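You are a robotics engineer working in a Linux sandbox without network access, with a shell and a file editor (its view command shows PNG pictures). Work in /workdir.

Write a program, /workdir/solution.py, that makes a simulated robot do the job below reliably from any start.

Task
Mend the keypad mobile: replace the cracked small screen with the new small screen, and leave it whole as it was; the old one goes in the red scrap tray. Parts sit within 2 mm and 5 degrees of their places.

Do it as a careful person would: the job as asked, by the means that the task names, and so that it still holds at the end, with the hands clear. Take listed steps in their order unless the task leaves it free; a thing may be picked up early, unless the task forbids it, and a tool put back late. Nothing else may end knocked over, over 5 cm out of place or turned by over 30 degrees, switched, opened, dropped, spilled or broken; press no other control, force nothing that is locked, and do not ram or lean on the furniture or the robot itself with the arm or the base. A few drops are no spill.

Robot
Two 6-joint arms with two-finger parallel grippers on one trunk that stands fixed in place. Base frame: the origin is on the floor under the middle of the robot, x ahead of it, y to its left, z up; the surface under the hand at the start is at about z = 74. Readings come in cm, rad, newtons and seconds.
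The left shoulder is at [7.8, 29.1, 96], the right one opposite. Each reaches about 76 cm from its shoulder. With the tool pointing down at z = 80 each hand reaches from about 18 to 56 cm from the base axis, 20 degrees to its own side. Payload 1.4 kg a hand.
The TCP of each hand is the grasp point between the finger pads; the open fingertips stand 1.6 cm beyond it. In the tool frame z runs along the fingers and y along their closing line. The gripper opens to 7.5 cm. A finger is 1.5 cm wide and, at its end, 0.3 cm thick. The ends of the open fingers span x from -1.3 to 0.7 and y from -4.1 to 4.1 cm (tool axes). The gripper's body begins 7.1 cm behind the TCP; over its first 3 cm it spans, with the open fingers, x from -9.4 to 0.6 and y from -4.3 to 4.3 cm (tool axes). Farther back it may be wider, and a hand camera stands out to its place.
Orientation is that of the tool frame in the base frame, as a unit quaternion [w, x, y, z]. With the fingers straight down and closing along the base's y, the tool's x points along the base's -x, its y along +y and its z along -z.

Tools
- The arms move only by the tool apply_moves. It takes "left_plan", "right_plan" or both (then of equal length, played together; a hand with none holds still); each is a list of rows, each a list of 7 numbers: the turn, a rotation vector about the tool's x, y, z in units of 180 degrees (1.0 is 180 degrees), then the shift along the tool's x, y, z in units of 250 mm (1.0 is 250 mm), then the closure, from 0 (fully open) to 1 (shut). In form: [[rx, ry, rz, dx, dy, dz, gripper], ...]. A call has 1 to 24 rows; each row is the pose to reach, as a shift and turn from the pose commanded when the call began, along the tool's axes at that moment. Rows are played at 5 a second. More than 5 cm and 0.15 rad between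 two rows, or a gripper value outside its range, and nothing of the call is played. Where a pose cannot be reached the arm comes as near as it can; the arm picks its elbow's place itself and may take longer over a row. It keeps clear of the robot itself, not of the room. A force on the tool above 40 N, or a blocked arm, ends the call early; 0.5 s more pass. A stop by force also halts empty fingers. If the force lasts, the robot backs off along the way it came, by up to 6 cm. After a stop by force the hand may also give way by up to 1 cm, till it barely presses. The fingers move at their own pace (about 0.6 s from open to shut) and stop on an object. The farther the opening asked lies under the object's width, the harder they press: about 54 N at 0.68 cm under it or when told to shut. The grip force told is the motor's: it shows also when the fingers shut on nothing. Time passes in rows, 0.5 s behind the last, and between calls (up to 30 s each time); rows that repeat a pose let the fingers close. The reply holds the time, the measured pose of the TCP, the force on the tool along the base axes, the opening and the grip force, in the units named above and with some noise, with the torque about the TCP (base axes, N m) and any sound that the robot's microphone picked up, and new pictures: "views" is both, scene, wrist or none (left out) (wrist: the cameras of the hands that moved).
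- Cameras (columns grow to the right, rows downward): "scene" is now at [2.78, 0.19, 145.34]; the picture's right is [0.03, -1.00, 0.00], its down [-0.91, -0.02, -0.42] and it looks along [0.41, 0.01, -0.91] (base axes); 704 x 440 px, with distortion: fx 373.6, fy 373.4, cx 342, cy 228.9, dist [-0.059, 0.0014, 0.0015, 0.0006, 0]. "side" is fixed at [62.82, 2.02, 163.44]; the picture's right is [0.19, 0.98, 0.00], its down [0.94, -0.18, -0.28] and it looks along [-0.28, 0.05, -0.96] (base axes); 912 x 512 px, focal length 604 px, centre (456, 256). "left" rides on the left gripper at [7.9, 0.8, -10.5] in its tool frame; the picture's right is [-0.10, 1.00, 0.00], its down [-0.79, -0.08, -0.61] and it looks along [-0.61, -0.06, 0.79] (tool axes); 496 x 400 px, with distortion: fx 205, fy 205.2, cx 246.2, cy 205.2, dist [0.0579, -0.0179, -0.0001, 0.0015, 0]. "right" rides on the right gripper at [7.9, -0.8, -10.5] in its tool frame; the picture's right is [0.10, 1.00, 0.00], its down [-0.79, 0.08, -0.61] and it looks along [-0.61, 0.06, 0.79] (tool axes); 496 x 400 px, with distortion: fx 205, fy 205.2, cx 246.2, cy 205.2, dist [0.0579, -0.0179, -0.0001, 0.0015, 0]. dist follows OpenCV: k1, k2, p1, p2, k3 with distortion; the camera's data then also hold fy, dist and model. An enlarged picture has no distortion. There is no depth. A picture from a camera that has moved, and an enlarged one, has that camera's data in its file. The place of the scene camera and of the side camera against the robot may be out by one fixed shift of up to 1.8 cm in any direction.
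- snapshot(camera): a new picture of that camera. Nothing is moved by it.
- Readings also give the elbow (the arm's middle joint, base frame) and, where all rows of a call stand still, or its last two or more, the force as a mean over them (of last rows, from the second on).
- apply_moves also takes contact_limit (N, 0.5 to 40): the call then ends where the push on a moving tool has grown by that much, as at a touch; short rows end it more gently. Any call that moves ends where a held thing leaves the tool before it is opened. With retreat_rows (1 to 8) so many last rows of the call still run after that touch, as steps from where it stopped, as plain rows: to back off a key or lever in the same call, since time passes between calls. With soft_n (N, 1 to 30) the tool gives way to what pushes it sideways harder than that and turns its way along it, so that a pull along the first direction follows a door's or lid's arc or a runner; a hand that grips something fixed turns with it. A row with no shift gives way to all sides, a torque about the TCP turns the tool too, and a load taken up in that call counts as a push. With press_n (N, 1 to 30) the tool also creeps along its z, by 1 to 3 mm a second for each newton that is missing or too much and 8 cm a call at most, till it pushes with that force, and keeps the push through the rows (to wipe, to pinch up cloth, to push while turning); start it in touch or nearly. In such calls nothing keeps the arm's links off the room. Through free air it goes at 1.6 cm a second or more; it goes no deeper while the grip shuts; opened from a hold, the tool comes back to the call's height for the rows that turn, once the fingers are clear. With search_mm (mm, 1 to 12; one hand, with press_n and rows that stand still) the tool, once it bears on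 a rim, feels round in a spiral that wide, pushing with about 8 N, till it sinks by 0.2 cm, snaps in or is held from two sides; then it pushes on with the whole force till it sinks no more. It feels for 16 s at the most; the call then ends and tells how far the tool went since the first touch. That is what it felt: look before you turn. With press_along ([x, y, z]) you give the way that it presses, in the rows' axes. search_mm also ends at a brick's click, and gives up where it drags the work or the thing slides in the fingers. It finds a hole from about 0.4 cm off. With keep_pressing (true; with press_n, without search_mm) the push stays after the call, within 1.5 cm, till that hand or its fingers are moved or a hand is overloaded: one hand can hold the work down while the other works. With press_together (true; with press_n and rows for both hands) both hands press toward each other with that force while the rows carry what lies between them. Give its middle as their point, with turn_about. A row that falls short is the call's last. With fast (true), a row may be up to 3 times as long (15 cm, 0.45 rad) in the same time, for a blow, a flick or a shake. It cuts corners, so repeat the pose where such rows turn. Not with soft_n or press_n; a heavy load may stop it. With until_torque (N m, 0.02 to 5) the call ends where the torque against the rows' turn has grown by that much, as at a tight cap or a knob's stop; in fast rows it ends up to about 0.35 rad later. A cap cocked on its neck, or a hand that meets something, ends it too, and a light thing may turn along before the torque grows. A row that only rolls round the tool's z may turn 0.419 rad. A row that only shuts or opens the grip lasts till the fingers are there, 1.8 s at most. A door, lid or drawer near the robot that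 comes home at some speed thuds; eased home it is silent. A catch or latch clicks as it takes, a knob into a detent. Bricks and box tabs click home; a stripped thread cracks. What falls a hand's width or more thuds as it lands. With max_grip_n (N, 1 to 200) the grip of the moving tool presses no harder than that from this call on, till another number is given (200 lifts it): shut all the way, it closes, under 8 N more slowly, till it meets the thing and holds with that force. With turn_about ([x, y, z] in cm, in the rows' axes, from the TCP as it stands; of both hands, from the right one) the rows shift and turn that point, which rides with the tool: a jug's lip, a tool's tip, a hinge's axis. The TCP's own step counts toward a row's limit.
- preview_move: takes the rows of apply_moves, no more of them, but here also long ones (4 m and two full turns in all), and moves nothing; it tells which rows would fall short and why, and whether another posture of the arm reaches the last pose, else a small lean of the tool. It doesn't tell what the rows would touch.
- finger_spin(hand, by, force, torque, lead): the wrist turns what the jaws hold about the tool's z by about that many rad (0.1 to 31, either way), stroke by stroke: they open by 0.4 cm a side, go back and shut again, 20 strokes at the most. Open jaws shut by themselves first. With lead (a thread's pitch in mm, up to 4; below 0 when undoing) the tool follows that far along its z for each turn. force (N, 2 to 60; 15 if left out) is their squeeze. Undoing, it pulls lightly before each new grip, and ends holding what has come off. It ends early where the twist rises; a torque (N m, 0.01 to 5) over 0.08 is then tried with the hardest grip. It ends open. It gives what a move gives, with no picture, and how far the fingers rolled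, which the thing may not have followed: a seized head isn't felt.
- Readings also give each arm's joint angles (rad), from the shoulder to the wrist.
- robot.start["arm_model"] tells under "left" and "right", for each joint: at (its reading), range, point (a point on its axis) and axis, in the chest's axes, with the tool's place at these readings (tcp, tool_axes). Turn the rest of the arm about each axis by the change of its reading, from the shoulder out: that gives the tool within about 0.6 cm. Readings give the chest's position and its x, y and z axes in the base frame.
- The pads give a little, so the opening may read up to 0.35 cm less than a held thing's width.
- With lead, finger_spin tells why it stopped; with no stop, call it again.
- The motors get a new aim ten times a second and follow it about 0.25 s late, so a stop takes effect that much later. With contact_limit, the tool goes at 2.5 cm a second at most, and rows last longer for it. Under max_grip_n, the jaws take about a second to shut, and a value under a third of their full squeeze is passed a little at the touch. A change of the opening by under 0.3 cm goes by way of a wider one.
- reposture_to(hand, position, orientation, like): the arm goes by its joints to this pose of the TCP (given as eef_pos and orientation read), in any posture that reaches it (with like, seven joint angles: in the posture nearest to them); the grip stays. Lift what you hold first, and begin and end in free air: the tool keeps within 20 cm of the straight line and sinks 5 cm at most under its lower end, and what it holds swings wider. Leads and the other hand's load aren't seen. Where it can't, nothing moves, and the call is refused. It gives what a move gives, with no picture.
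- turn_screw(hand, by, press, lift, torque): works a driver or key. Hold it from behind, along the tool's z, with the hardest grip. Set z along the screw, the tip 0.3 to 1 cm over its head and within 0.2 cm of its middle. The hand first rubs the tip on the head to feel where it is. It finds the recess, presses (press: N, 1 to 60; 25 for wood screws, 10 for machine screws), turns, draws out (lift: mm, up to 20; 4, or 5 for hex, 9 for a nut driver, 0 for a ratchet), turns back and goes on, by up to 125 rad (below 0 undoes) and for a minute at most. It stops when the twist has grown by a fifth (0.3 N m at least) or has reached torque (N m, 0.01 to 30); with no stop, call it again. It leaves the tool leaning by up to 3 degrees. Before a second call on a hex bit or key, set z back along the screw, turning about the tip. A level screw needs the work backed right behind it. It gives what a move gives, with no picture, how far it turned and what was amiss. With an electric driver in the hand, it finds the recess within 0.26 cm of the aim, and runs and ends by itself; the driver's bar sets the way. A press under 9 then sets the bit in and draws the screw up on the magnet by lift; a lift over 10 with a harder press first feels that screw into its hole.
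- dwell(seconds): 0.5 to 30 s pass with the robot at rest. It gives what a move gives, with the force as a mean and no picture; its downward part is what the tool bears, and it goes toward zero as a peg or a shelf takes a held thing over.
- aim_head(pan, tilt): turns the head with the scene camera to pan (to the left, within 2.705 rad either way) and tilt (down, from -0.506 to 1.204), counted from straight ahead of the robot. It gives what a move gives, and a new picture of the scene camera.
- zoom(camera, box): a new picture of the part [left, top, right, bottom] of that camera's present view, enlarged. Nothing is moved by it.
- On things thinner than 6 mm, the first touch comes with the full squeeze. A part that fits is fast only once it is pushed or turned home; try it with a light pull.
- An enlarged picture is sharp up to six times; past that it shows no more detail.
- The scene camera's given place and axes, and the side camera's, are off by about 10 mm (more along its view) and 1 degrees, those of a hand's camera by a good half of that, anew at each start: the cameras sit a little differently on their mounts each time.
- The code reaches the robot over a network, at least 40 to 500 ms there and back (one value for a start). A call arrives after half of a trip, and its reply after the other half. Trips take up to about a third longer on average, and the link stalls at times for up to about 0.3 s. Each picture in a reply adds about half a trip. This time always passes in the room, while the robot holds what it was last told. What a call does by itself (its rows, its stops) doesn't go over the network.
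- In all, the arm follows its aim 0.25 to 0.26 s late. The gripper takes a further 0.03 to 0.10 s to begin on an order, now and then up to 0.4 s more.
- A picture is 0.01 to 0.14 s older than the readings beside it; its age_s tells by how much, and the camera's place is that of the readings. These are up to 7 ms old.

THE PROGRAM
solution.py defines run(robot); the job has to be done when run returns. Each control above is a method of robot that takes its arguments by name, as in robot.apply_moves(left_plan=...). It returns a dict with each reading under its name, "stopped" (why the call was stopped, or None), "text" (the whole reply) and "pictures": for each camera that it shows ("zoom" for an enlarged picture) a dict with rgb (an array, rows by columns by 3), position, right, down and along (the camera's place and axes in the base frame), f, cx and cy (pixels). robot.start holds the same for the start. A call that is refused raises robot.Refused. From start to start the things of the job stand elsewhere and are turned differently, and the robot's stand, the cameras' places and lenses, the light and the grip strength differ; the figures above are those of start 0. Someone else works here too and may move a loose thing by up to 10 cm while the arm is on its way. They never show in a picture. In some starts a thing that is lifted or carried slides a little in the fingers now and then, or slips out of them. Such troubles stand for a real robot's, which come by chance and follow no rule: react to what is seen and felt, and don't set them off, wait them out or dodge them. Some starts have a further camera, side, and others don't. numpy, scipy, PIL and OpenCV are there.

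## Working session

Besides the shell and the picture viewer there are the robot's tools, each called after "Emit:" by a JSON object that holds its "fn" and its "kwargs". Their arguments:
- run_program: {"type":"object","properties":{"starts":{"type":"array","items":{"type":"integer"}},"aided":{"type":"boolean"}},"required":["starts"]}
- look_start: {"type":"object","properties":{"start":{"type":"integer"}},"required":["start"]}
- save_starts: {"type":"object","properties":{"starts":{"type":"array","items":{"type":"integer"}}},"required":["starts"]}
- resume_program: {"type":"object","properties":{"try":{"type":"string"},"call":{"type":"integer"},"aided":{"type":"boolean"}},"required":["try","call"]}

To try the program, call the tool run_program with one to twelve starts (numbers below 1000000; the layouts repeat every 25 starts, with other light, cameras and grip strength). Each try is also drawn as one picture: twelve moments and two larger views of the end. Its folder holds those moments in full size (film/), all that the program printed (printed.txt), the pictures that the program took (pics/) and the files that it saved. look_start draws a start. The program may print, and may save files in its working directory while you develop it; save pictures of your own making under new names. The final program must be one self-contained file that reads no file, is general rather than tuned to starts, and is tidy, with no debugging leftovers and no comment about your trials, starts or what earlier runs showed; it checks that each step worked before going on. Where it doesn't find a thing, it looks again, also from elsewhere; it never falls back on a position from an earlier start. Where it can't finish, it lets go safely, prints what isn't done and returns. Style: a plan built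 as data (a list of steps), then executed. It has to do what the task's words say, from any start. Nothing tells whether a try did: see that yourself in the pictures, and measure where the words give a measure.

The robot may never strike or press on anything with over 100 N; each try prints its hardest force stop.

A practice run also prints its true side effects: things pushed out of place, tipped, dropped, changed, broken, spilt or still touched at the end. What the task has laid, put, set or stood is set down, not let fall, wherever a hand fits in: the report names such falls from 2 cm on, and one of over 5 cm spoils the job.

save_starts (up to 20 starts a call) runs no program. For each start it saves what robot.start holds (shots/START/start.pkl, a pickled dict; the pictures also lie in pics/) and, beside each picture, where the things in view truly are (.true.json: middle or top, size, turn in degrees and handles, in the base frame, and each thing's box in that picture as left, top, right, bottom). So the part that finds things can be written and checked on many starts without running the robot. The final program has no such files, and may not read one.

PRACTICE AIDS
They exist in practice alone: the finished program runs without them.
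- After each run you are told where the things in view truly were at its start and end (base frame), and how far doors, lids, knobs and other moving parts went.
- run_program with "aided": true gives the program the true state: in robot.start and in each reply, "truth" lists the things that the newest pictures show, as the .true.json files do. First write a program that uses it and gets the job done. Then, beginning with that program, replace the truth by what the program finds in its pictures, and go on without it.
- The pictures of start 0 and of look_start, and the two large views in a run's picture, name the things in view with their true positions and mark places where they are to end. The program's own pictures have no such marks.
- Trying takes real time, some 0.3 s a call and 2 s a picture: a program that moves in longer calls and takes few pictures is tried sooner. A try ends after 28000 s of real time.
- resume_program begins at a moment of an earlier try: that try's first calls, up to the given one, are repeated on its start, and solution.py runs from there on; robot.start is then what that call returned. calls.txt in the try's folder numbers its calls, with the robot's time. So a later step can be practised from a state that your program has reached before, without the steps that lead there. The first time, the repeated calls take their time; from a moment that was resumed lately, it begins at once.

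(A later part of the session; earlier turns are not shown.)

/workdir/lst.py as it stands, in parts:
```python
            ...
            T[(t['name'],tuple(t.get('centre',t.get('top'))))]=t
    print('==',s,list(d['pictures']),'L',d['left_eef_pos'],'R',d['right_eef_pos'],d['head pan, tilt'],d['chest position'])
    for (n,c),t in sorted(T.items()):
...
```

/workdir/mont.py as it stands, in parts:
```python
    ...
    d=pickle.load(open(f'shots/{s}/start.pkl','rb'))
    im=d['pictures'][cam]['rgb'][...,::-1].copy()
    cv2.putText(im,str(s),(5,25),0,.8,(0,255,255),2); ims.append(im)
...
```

View /workdir/v/a.png

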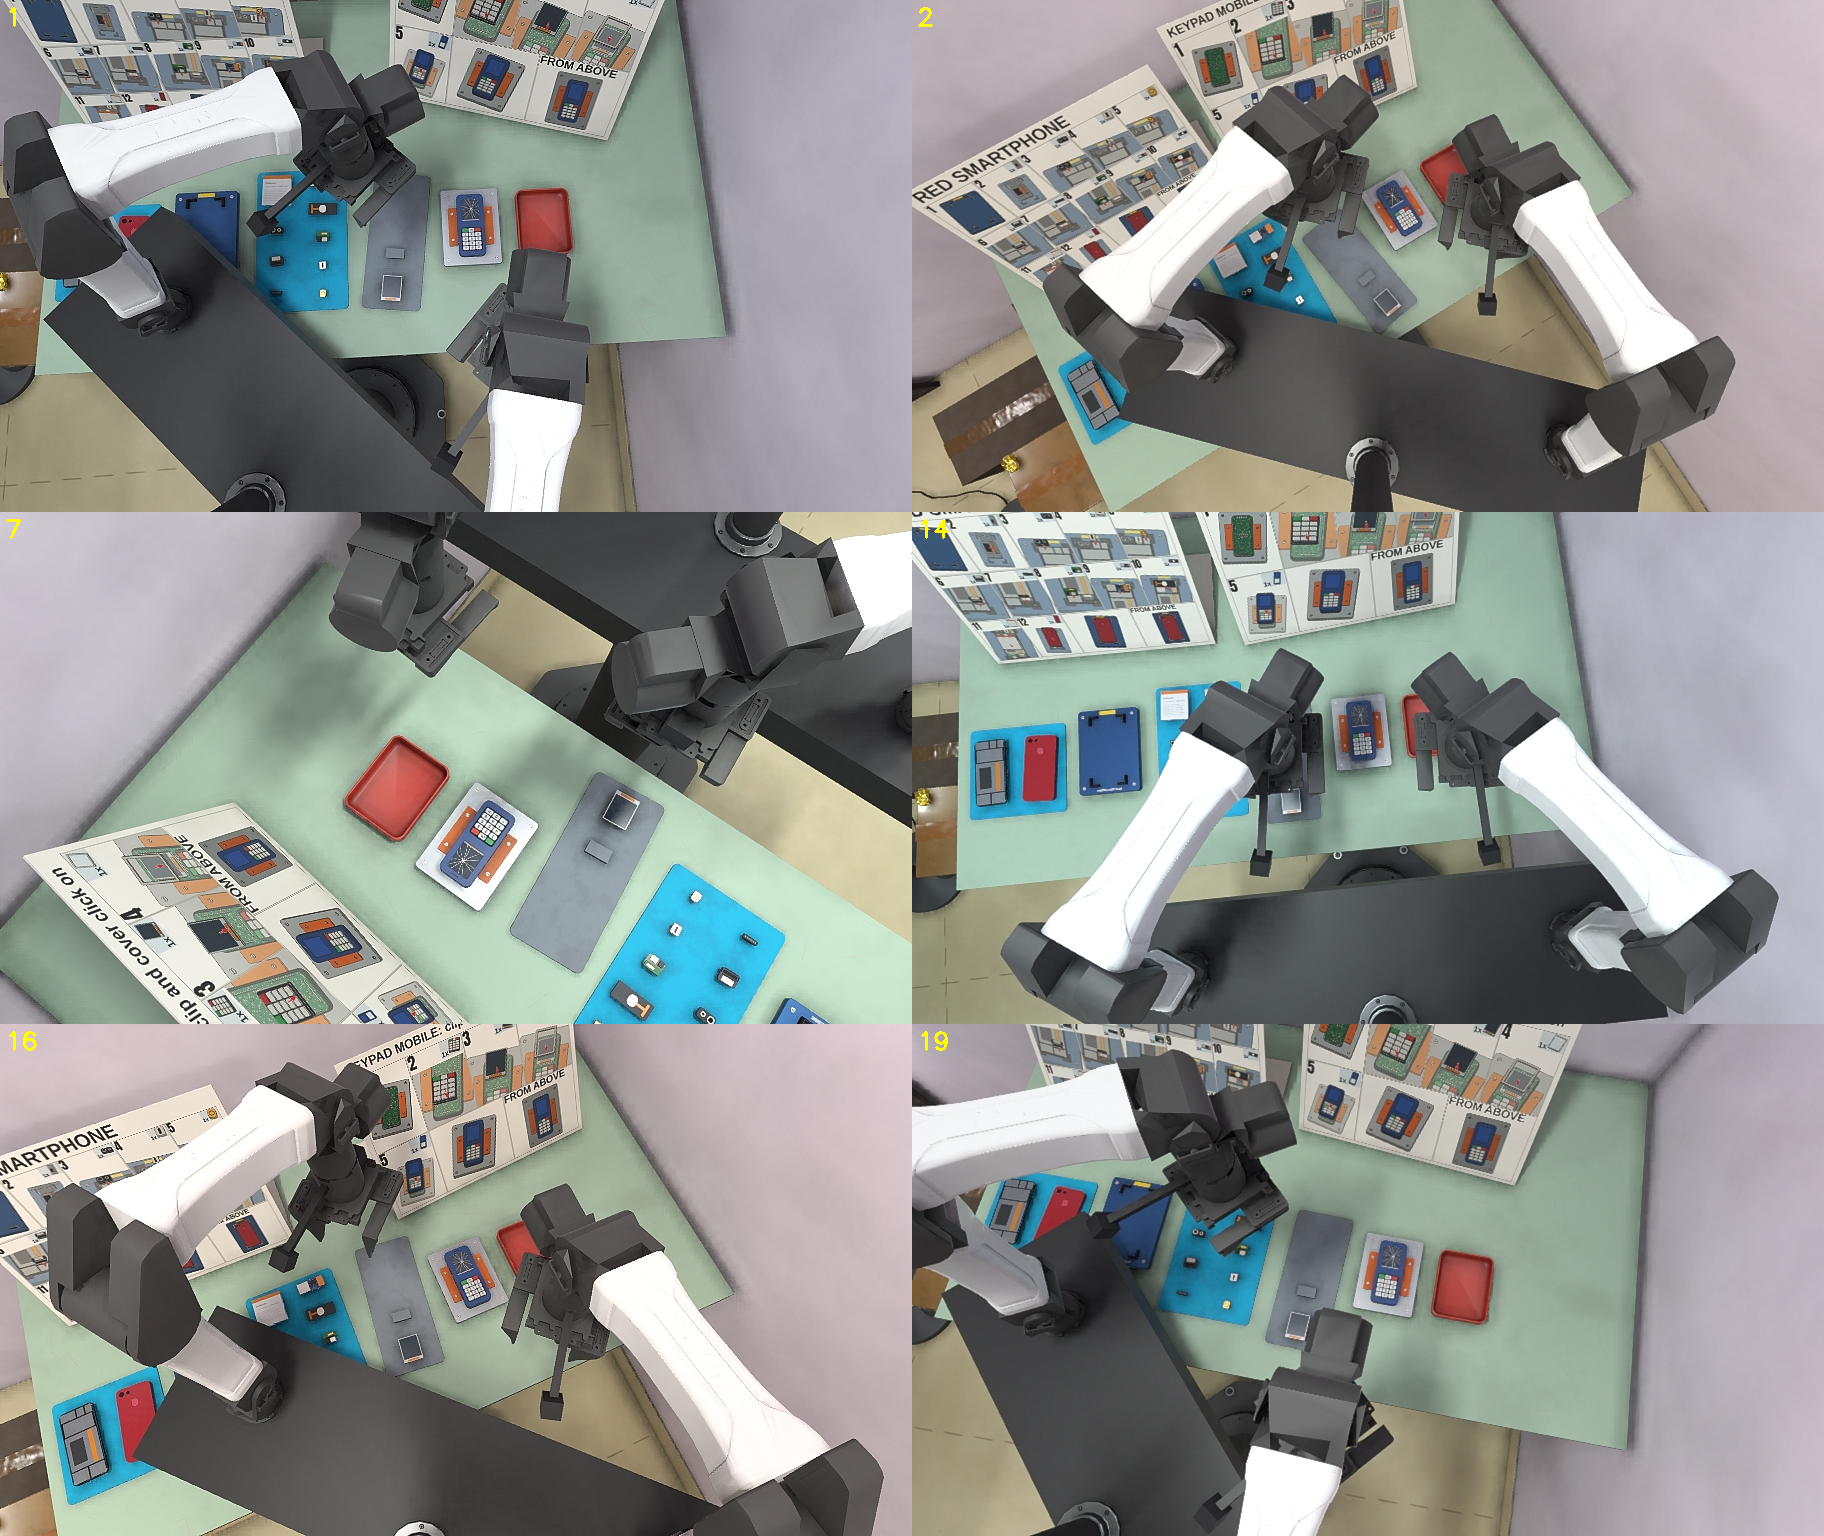

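View /workdir/v/b.png

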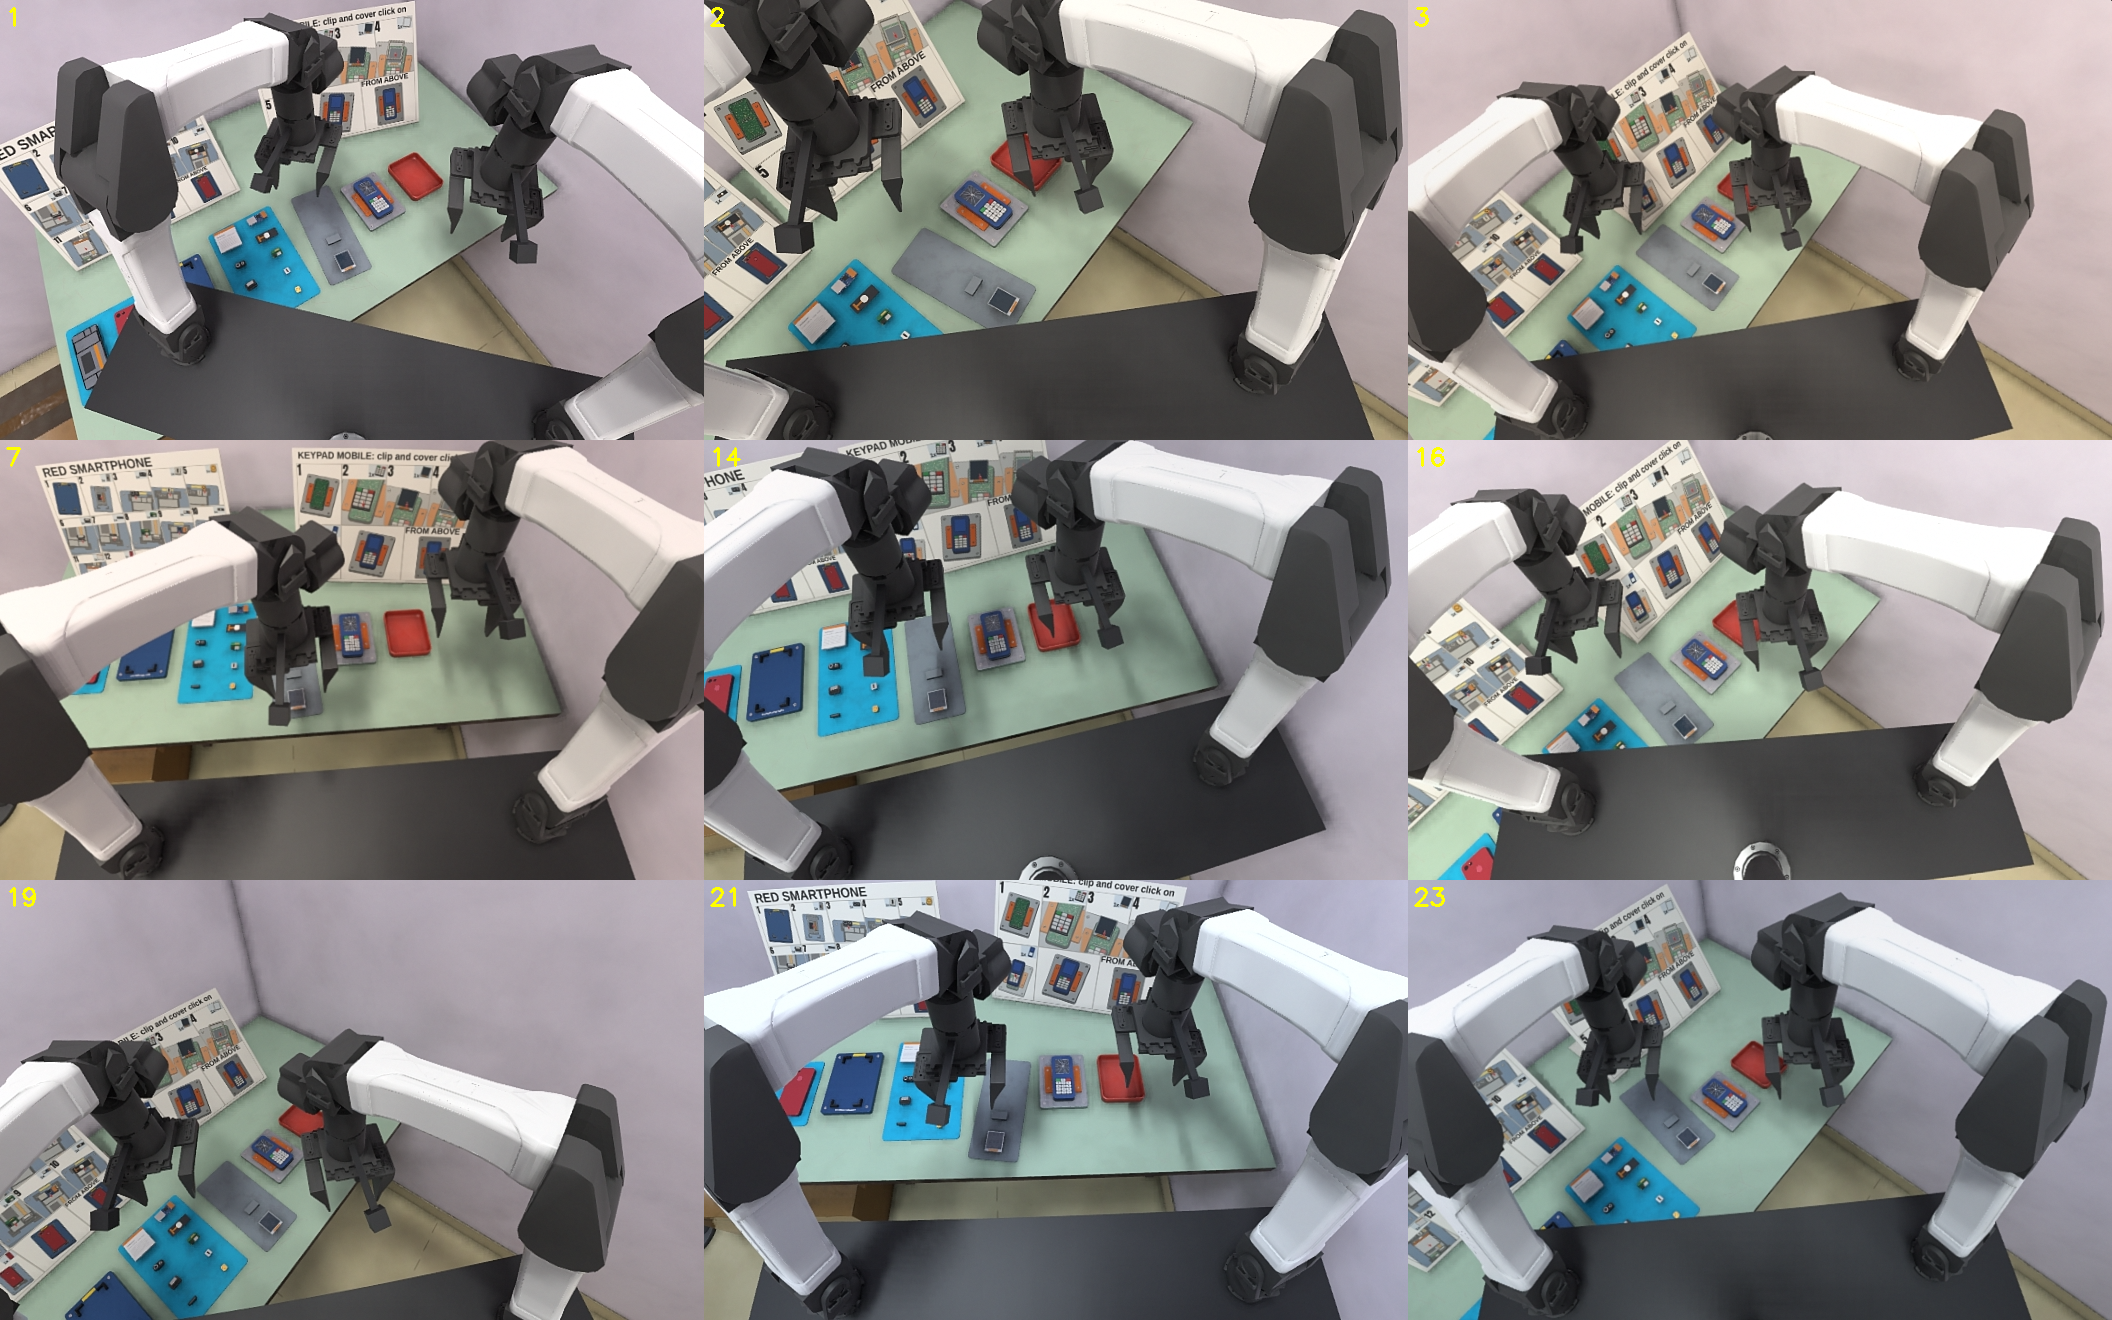

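```bash
cd /workdir; cat > solution.py <<'E'
import numpy as np, cv2, pickle
from scipy.spatial.transform import Rotation as Rot
def proj(p,X):
    d=np.array(X,float)-np.array(p['position'])
    x,y,z=d@np.array(p['right']),d@np.array(p['down']),d@np.array(p['along'])
    return p['cx']+p['f']*x/z,p['cy']+p['f']*y/z
def run(robot):
    s=robot.start
    print(s.keys()); print(s.get('truth'))
    print([m for m in dir(robot) if not m.startswith('_')])
    r=robot.reposture_to(hand='left',position=[30,38,100],orientation=[0,0,1,0]); print(r['text'])
    r=robot.reposture_to(hand='right',position=[30,-35,100],orientation=[0,0,1,0]); print(r['text'])
    r=robot.aim_head(pan=0.0,tilt=0.85); print(r['text'])
    p=r['pictures']['scene']
    def z(X,w,cam='scene',p=p):
        u,v=proj(p,X)
        r=robot.zoom(camera=cam,box=[int(u-w),int(v-w*.625),int(u+w),int(v+w*.625)])
        q=r['pictures']['zoom']; print({k:(v if k!='rgb' else v.shape) for k,v in q.items()}); print(r['text'])
    z([72,-2,87],110)
    z([72,6,90],55)
    z([72,-8,90],55)
    z([43.8,-.5,76],50)
    z([36,13.6,75],50)
    r=robot.snapshot(camera='side'); p=r['pictures']['side']
    z([43.8,-.5,76],76,'side',p)
    z([36,13.6,75],76,'side',p)
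    z([72,-2,85],150,'side',p)
E
```

```text
(no output)
```

Emit:
{"fn": "run_program", "kwargs": {"starts": [14], "aided": true}}

```text
start 14: the program crashed; ended at 6 s after 12 calls; force stops 0; side effects: none; picture: runs/003_start14/film.png
truly, at the start (base frame, cm): keypad middle [41.2, -0.5, 76.2], turned -90.0 degrees; new small screen middle [32.0, 13.6, 75.2], turned -90.0 degrees; front cover middle [43.8, -0.5, 76.0], turned -90.0 degrees; cracked small screen middle [46.4, -0.5, 76.0], turned -90.0 degrees; scrap top [43.8, -13.5, 74.4], turned -90.0 degrees; red scrap tray middle [43.8, -13.5, 75.1], turned -90.0 degrees; parts mat middle [40.8, 13.7, 74.5], turned -90.0 degrees; vibration motor middle [33.1, 26.0, 75.2], turned -93.0 degrees; earpiece middle [38.1, 26.0, 75.2], turned -87.0 degrees; charging port board middle [43.3, 26.0, 75.2], turned -93.0 degrees; fingerprint sensor plate middle [48.5, 26.0, 75.0], turned -92.0 degrees; slotted speaker mesh middle [33.7, 34.2, 75.1], turned -90.0 degrees; parts mat middle [43.3, 30.0, 74.5], turned -90.0 degrees; loudspeaker middle [39.3, 34.2, 75.2], turned -87.0 degrees; twin camera middle [44.9, 34.2, 75.3], turned -94.0 degrees; small main board middle [53.9, 26.0, 75.2], turned -88.0 degrees
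truly, at the end (base frame, cm): keypad middle [41.2, -0.5, 76.2], turned -90.0 degrees; new small screen middle [32.0, 13.6, 75.2], turned -90.0 degrees; front cover middle [43.8, -0.5, 76.0], turned -90.0 degrees; cracked small screen middle [46.4, -0.5, 76.0], turned -90.0 degrees; scrap top [43.8, -13.5, 74.4], turned -90.0 degrees; slotted speaker mesh middle [33.7, 34.2, 75.1], turned -90.0 degrees; loudspeaker middle [39.3, 34.2, 75.2], turned -87.0 degrees; vibration motor middle [33.1, 26.0, 75.2], turned -93.0 degrees; earpiece middle [38.1, 26.0, 75.2], turned -87.0 degrees; twin camera middle [44.9, 34.2, 75.3], turned -94.0 degrees; parts mat middle [43.3, 30.0, 74.5], turned -90.0 degrees; charging port board middle [43.3, 26.0, 75.2], turned -93.0 degrees; fingerprint sensor plate middle [48.5, 26.0, 75.0], turned -92.0 degrees; compact battery middle [52.3, 34.2, 75.3], turned -92.0 degrees; red scrap tray middle [43.8, -13.5, 75.1], turned -90.0 degrees; small main board middle [53.9, 26.0, 75.2], turned -88.0 degrees
': array([-7.522e-01, -1.000e-04, -6.590e-01]), 'along': array([ 6.590e-01,  1.000e-04, -7.522e-01]), 'f': 2374.6, 'cx': 518.4, 'cy': 548.9, 'age_s': 0.023, 'rgb': (442, 704, 3)}
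6.34 times; it has an f, cx and cy of its own
{'position': array([  5.4 ,   0.  , 147.89]), 'right': array([ 2.e-04, -1.e+00,  0.e+00]), 'down': array([-7.522e-01, -1.000e-04, -6.590e-01]), 'along': array([ 6.590e-01,  1.000e-04, -7.522e-01]), 'f': 2374.6, 'cx': 134.6, 'cy': 548.9, 'age_s': 0.036, 'rgb': (442, 704, 3)}
6.34 times; it has an f, cx and cy of its own
{'position': array([  5.4 ,   0.  , 147.89]), 'right': array([ 2.e-04, -1.e+00,  0.e+00]), 'down': array([-7.522e-01, -1.000e-04, -6.590e-01]), 'along': array([ 6.590e-01,  1.000e-04, -7.522e-01]), 'f': 2597.9, 'cx': 338.1, 'cy': -382.9, 'age_s': 0.05, 'rgb': (442, 704, 3)}
6.94 times; it has an f, cx and cy of its own
{'position': array([  5.4 ,   0.  , 147.89]), 'right': array([ 2.e-04, -1.e+00,  0.e+00]), 'down': array([-7.522e-01, -1.000e-04, -6.590e-01]), 'along': array([ 6.590e-01,  1.000e-04, -7.522e-01]), 'f': 2579.3, 'cx': 827.1, 'cy': -643.5, 'age_s': 0.021, 'rgb': (442, 704, 3)}
6.89 times; it has an f, cx and cy of its own
{'position': array([ 24.96,  -0.98, 166.05]), 'right': array([-0.0899, -0.9959,  0.    ]), 'down': array([-0.9863,  0.0891, -0.1388]), 'along': array([ 0.1383, -0.0125, -0.9903]), 'f': 2625.0, 'cx': 520.7, 'cy': 431.2, 'age_s': 0.038, 'rgb': (512, 912, 3)}
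5.39 times; it has an f, cx and cy of its own
{'position': array([ 24.96,  -0.98, 166.05]), 'right': array([-0.0899, -0.9959,  0.    ]), 'down': array([-0.9863,  0.0891, -0.1388]), 'along': array([ 0.1383, -0.0125, -0.9903]), 'f': 2625.0, 'cx': 903.3, 'cy': 172.5, 'age_s': 0.029, 'rgb': (512, 912, 3)}
5.39 times; it has an f, cx and cy of its own
Traceback (most recent call last):
  File "solution.py", line 27, in run
    z([72,-2,85],150,'side',p)
    ~^^^^^^^^^^^^^^^^^^^^^^^^^
  File "solution.py", line 17, in z
    r=robot.zoom(camera=cam,box=[int(u-w),int(v-w*.625),int(u+w),int(v+w*.625)])
Refused: -35 is not a number from 0 to 512
```

```bash
cd /workdir; ls -R runs; cat runs/003_start14/calls.txt; head -c 7000 runs/003_start14/printed.txt
```

```text
runs:
003_start14

runs/003_start14:
calls.txt
film
film.png
pics
printed.txt
solution.py

runs/003_start14/film:
00_0s.png
01_0s.png
02_0s.png
03_4s.png
04_4s.png
05_4s.png
06_4s.png
07_4s.png
08_4s.png
09_6s.png
10_6s.png
11_6s.png

runs/003_start14/pics:
000_left.json
000_left.png
000_right.json
000_right.png
000_scene.json
000_scene.png
000_side.json
000_side.png
003_scene.json
003_scene.png
004_zoom.json
004_zoom.png
005_zoom.json
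005_zoom.png
006_zoom.json
006_zoom.png
007_zoom.json
007_zoom.png
008_zoom.json
008_zoom.png
009_side.json
009_side.png
010_zoom.json
010_zoom.png
011_zoom.json
011_zoom.png
1 1.4 s reposture_to
2 2.7 s reposture_to
3 4.0 s aim_head
4 4.2 s zoom
5 4.3 s zoom
6 4.5 s zoom
7 4.7 s zoom
8 4.9 s zoom
9 5.0 s snapshot
10 5.2 s zoom
11 5.4 s zoom
dict_keys(['stopped', 'text', 't', 'left_eef_pos', 'left_orientation', 'left_force', 'left_ft_torque', 'left_opening', 'left_grip_force', 'left_joint angles', 'left_elbow', 'right_eef_pos', 'right_orientation', 'right_force', 'right_ft_torque', 'right_opening', 'right_grip_force', 'right_joint angles', 'right_elbow', 'chest position', 'chest axes', 'head pan, tilt', 'truth', 'pictures', 'arm_model'])
[{'name': 'keypad', 'centre': [41.2, -0.5, 76.2], 'size': [3.8, 4.4, 0.8], 'yaw': -90.0, 'tilt': 0, 'foot_top_z': [75.8, 76.6]}, {'name': 'new small screen', 'centre': [32.0, 13.6, 75.2], 'size': [3.4, 4.4, 0.4], 'yaw': -90.0, 'tilt': 0, 'foot_top_z': [75.0, 75.4]}, {'name': 'front cover', 'centre': [43.8, -0.5, 76.0], 'size': [4.8, 11.2, 0.9], 'yaw': -90.0, 'tilt': 0, 'foot_top_z': [75.6, 76.5]}, {'name': 'cracked small screen', 'centre': [46.4, -0.5, 76.0], 'size': [3.4, 4.4, 0.4], 'yaw': -90.0, 'tilt': 0, 'foot_top_z': [75.8, 76.2]}, {'name': 'scrap', 'top': [43.8, -13.5, 74.4], 'size': [8.9, 11.4], 'yaw': -90.0}, {'name': 'red scrap tray', 'centre': [43.8, -13.5, 75.1], 'size': [9.5, 12.0, 2.2], 'yaw': -90.0, 'tilt': 0, 'foot_top_z': [74.0, 76.2]}, {'name': 'parts mat', 'centre': [40.8, 13.7, 74.5], 'size': [10.4, 25.0, 1.0], 'yaw': -90.0, 'tilt': 0, 'foot_top_z': [74.0, 75.0]}, {'name': 'vibration motor', 'centre': [33.1, 26.0, 75.2], 'size': [1.0, 1.3, 0.5], 'yaw': -93.0, 'tilt': 0, 'foot_top_z': [75.0, 75.5]}, {'name': 'earpiece',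 'centre': [38.1, 26.0, 75.2], 'size': [1.1, 1.3, 0.5], 'yaw': -87.0, 'tilt': 0, 'foot_top_z': [75.0, 75.5]}, {'name': 'charging port board', 'centre': [43.3, 26.0, 75.2], 'size': [2.5, 1.8, 0.4], 'yaw': -93.0, 'tilt': 0, 'foot_top_z': [75.0, 75.4]}, {'name': 'fingerprint sensor plate', 'centre': [48.5, 26.0, 75.0], 'size': [5.1, 2.2, 0.5], 'yaw': -92.0, 'tilt': 0, 'foot_top_z': [74.8, 75.3]}, {'name': 'slotted speaker mesh', 'centre': [33.7, 34.2, 75.1], 'size': [2.0, 0.6, 0.3], 'yaw': -90.0, 'tilt': 0, 'foot_top_z': [75.0, 75.3]}, {'name': 'parts mat', 'centre': [43.3, 30.0, 74.5], 'size': [16.4, 26.0, 1.0], 'yaw': -90.0, 'tilt': 0, 'foot_top_z': [74.0, 75.0]}, {'name': 'loudspeaker', 'centre': [39.3, 34.2, 75.2], 'size': [2.4, 1.8, 0.5], 'yaw': -87.0, 'tilt': 0, 'foot_top_z': [75.0, 75.5]}, {'name': 'twin camera', 'centre': [44.9, 34.2, 75.3], 'size': [2.4, 1.3, 0.7], 'yaw': -94.0, 'tilt': 0, 'foot_top_z': [75.0, 75.7]}, {'name': 'small main board', 'centre': [53.9, 26.0, 75.2], 'size': [4.8, 2.2, 0.4], 'yaw': -88.0, 'tilt': 0, 'foot_top_z': [75.0, 75.4]}]
['Refused', 'start']
t: 1.4
left_eef_pos: [30.19, 38.27, 99.94]
left_orientation: [0.0, 0.0, 1.0, 0.005]
left_force: [1.3, -0.6, 0.4]
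left_ft_torque: [0.05, 0.03, 0.02]
left_opening: 7.49
left_grip_force: 0.0
left_joint angles: [-0.276, 0.096, 0.0, 1.648, 1.396, 1.58, -0.276]
left_elbow: [10.18, 31.4, 122.43]
right_eef_pos: [30.31, -13.7, 95.99]
right_orientation: [-0.002, -0.001, 1.0, 0.001]
right_force: [0.1, -1.0, 0.2]
right_ft_torque: [-0.02, -0.01, 0.02]
right_opening: 7.48
right_grip_force: 0.0
right_joint angles: [0.515, 0.225, 0.0, 1.655, 1.265, 1.567, 0.513]
right_elbow: [12.95, -26.19, 121.8]
chest position: [-0.0, 0.02, 96.0]
chest axes: [[1.0, 0.0001, 0.0], [-0.0001, 1.0, 0.0], [0.0, 0.0, 1.0]]
head pan, tilt: [-0.248, 1.131]
t: 2.7
left_eef_pos: [30.19, 38.18, 99.92]
left_orientation: [0.0, 0.0, 1.0, 0.004]
left_force: [1.1, -1.0, -0.4]
left_ft_torque: [0.03, -0.03, 0.02]
left_opening: 7.49
left_grip_force: 0.0
left_joint angles: [-0.276, 0.096, 0.0, 1.648, 1.396, 1.578, -0.276]
left_elbow: [10.6, 31.26, 122.16]
right_eef_pos: [30.26, -35.03, 99.89]
right_orientation: [0.003, 0.001, 1.0, -0.003]
right_force: [1.0, 0.2, -0.3]
right_ft_torque: [0.0, -0.03, -0.03]
right_opening: 7.48
right_grip_force: 0.1
right_joint angles: [-0.171, 0.066, 0.0, 1.681, 1.388, 1.576, -0.169]
right_elbow: [9.81, -30.67, 122.28]
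chest position: [-0.0, 0.02, 96.0]
chest axes: [[1.0, -0.0001, 0.0], [0.0001, 1.0, 0.0], [0.0, 0.0, 1.0]]
head pan, tilt: [-0.248, 1.131]
t: 4.0
left_eef_pos: [30.09, 38.23, 100.01]
left_orientation: [0.0, 0.0, 1.0, 0.004]
left_force: [1.1, 1.0, 0.6]
left_ft_torque: [0.01, 0.01, -0.01]
left_opening: 7.49
left_grip_force: 0.1
left_joint angles: [-0.276, 0.094, 0.0, 1.648, 1.396, 1.58, -0.276]
left_elbow: [10.34, 31.21, 122.24]
right_eef_pos: [30.12, -35.03, 99.94]
right_orientation: [0.001, 0.001, 1.0, -0.003]
right_force: [-0.5, -0.2, 0.9]
right_ft_torque: [-0.02, 0.03, -0.01]
right_opening: 7.48
right_grip_force: 0.1
right_joint angles: [-0.173, 0.066, 0.0, 1.681, 1.393, 1.576, -0.169]
right_elbow: [9.81, -30.67, 122.28]
chest position: [-0.0, 0.02, 96.0]
chest axes: [[1.0, 0.0, 0.0], [0.0, 1.0, 0.0], [0.0, 0.0, 1.0]]
head pan, tilt: [0.0, 0.852]
{'position': array([  5.4 ,   0.  , 147.88]), 'right': array([ 2.e-04, -1.e+00,  0.e+00]), 'down': array([-7.522e-01, -1.000e-04, -6.590e-01]), 'along': array([ 6.590e-01,  1.000e-04, -7.522e-01]), 'f': 1184.6, 'cx': 326.2, 'cy': 357.1, 'age_s': 0.029, 'rgb': (442, 704, 3)}
3.16 times; it has an f, cx and cy of its own
{'position': array([  5.4 ,   0.  , 147.89]), 'right': array([ 2.e-04, -1.e+00,  0.e+00]), 'down': array([-7.522e-01, -1.000e-04, -6.590e-01]), 'along': array([ 6.590e-01,  1.000e-04, -7.522e-01]), 'f': 2374.6, 'cx': 518.4, 'cy': 548.9, 'age_s': 0.023, 'rgb': (442, 704, 3)}
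6.34 times; it has an f, cx and cy of its own
{'position': array([  5.4 ,   0.  , 147.89]), 'right': array([ 2.e-04, -1.e+00,  0.e+00]), 'down': array([-7.522e-01, -1.000e-04, -6.590e-01]), 'along': array([ 6.590e-01,  1.000e-04, -7.522e-01]), 'f': 2374.6, 'cx': 134.6, 'cy': 548.9, 'age_s': 0.036, 'rgb': (442, 704, 3)}
6.34 times; it has an f, cx and cy of its own
{'position': array([  5.4 ,   0.  , 147.89]), 'right': array([ 2.e-04, -1.e+00,  0.e+00]), 'down': array([-7.522e-01, -1.000e-04, -6.590e-01]), 'along': array([ 6.590e-01,  1.000e-04, -7.522e-01]), 'f': 2597.9, 'cx': 338.1, 'cy': -382.9, 'age_s': 0.05, 'rgb': (442, 704, 3)}
6.94 times; it has an f, cx and cy of its own
{'position': array([  5.4 ,   0.  , 147.89]), 'right': array([ 2.e-04, -1.e+00,  0.e+00]), 'down': array([-7.522e-01, -1.000e-04, -6.590e-01]), 'along': array([ 6.590e-01,  1.000e-04, -7.522e-01]), 'f': 2579.3, 'cx': 827.1, 'cy': -643.5, 'age_s': 0.021, 'rgb': (442, 704, 3)}
6.89 times; it has an f, cx and cy of its own
{'position': array([ 24.96,  -0.98, 166.05]), 'right': array([-0.0899, -0.9959,  0.    ]), 'down': array([-0.9863,  0.0891, -0.1388]), 'along': array([ 0.1383, -0.0125, -0.9903]), 'f': 2625.0, 'cx': 520.7, 'cy': 431.2, 'age_s': 0.038, 'rgb': (512, 912, 3)}
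5.39 times; it has an f, cx and cy of its own
{'position': array([ 24.96,  -0.98, 166.05]), 'right': array([-0.0899, -0.9959,  0.    ]), 'down': array([-0.9863,  0.0891, -0.1388]), 'along': array([ 0.1383, -0.0125, -0.9903]), 'f': 2625.0, 'cx': 903.3, 'cy': 172.5, 'age_s': 0.029, 'rgb': (512, 912, 3)}
5.39 times; it has an f, cx and cy of its own
Traceback (most recent call last):
```

```bash
cd /workdir; cat > cat.py <<'E'
import sys,cv2,numpy as np
out,n=sys.argv[1],int(sys.argv[2]); sc=float(sys.argv[3])
ims=[]
for f in sys.argv[4:]:
    im=cv2.imread(f)
    if sc!=1: im=cv2.resize(im,None,fx=sc,fy=sc,interpolation=cv2.INTER_AREA if sc<1 else cv2.INTER_CUBIC)
    cv2.putText(im,f.split('/')[-1][:-4],(3,14),0,.45,(0,255,255),1); ims.append(im)
H=max(i.shape[0] for i in ims);W=max(i.shape[1] for i in ims)
ims=[np.pad(i,((0,H-i.shape[0]),(0,W-i.shape[1]),(0,0))) for i in ims]
while len(ims)%n: ims.append(ims[0]*0)
cv2.imwrite(out,np.vstack([np.hstack(ims[i:i+n]) for i in range(0,len(ims),n)]))
E
P=runs/003_start14/pics; python3 cat.py v/a.png 2 1 $P/00[45678]_zoom.png $P/01[01]_zoom.png $P/003_scene.png
```

```text
(no output)
```

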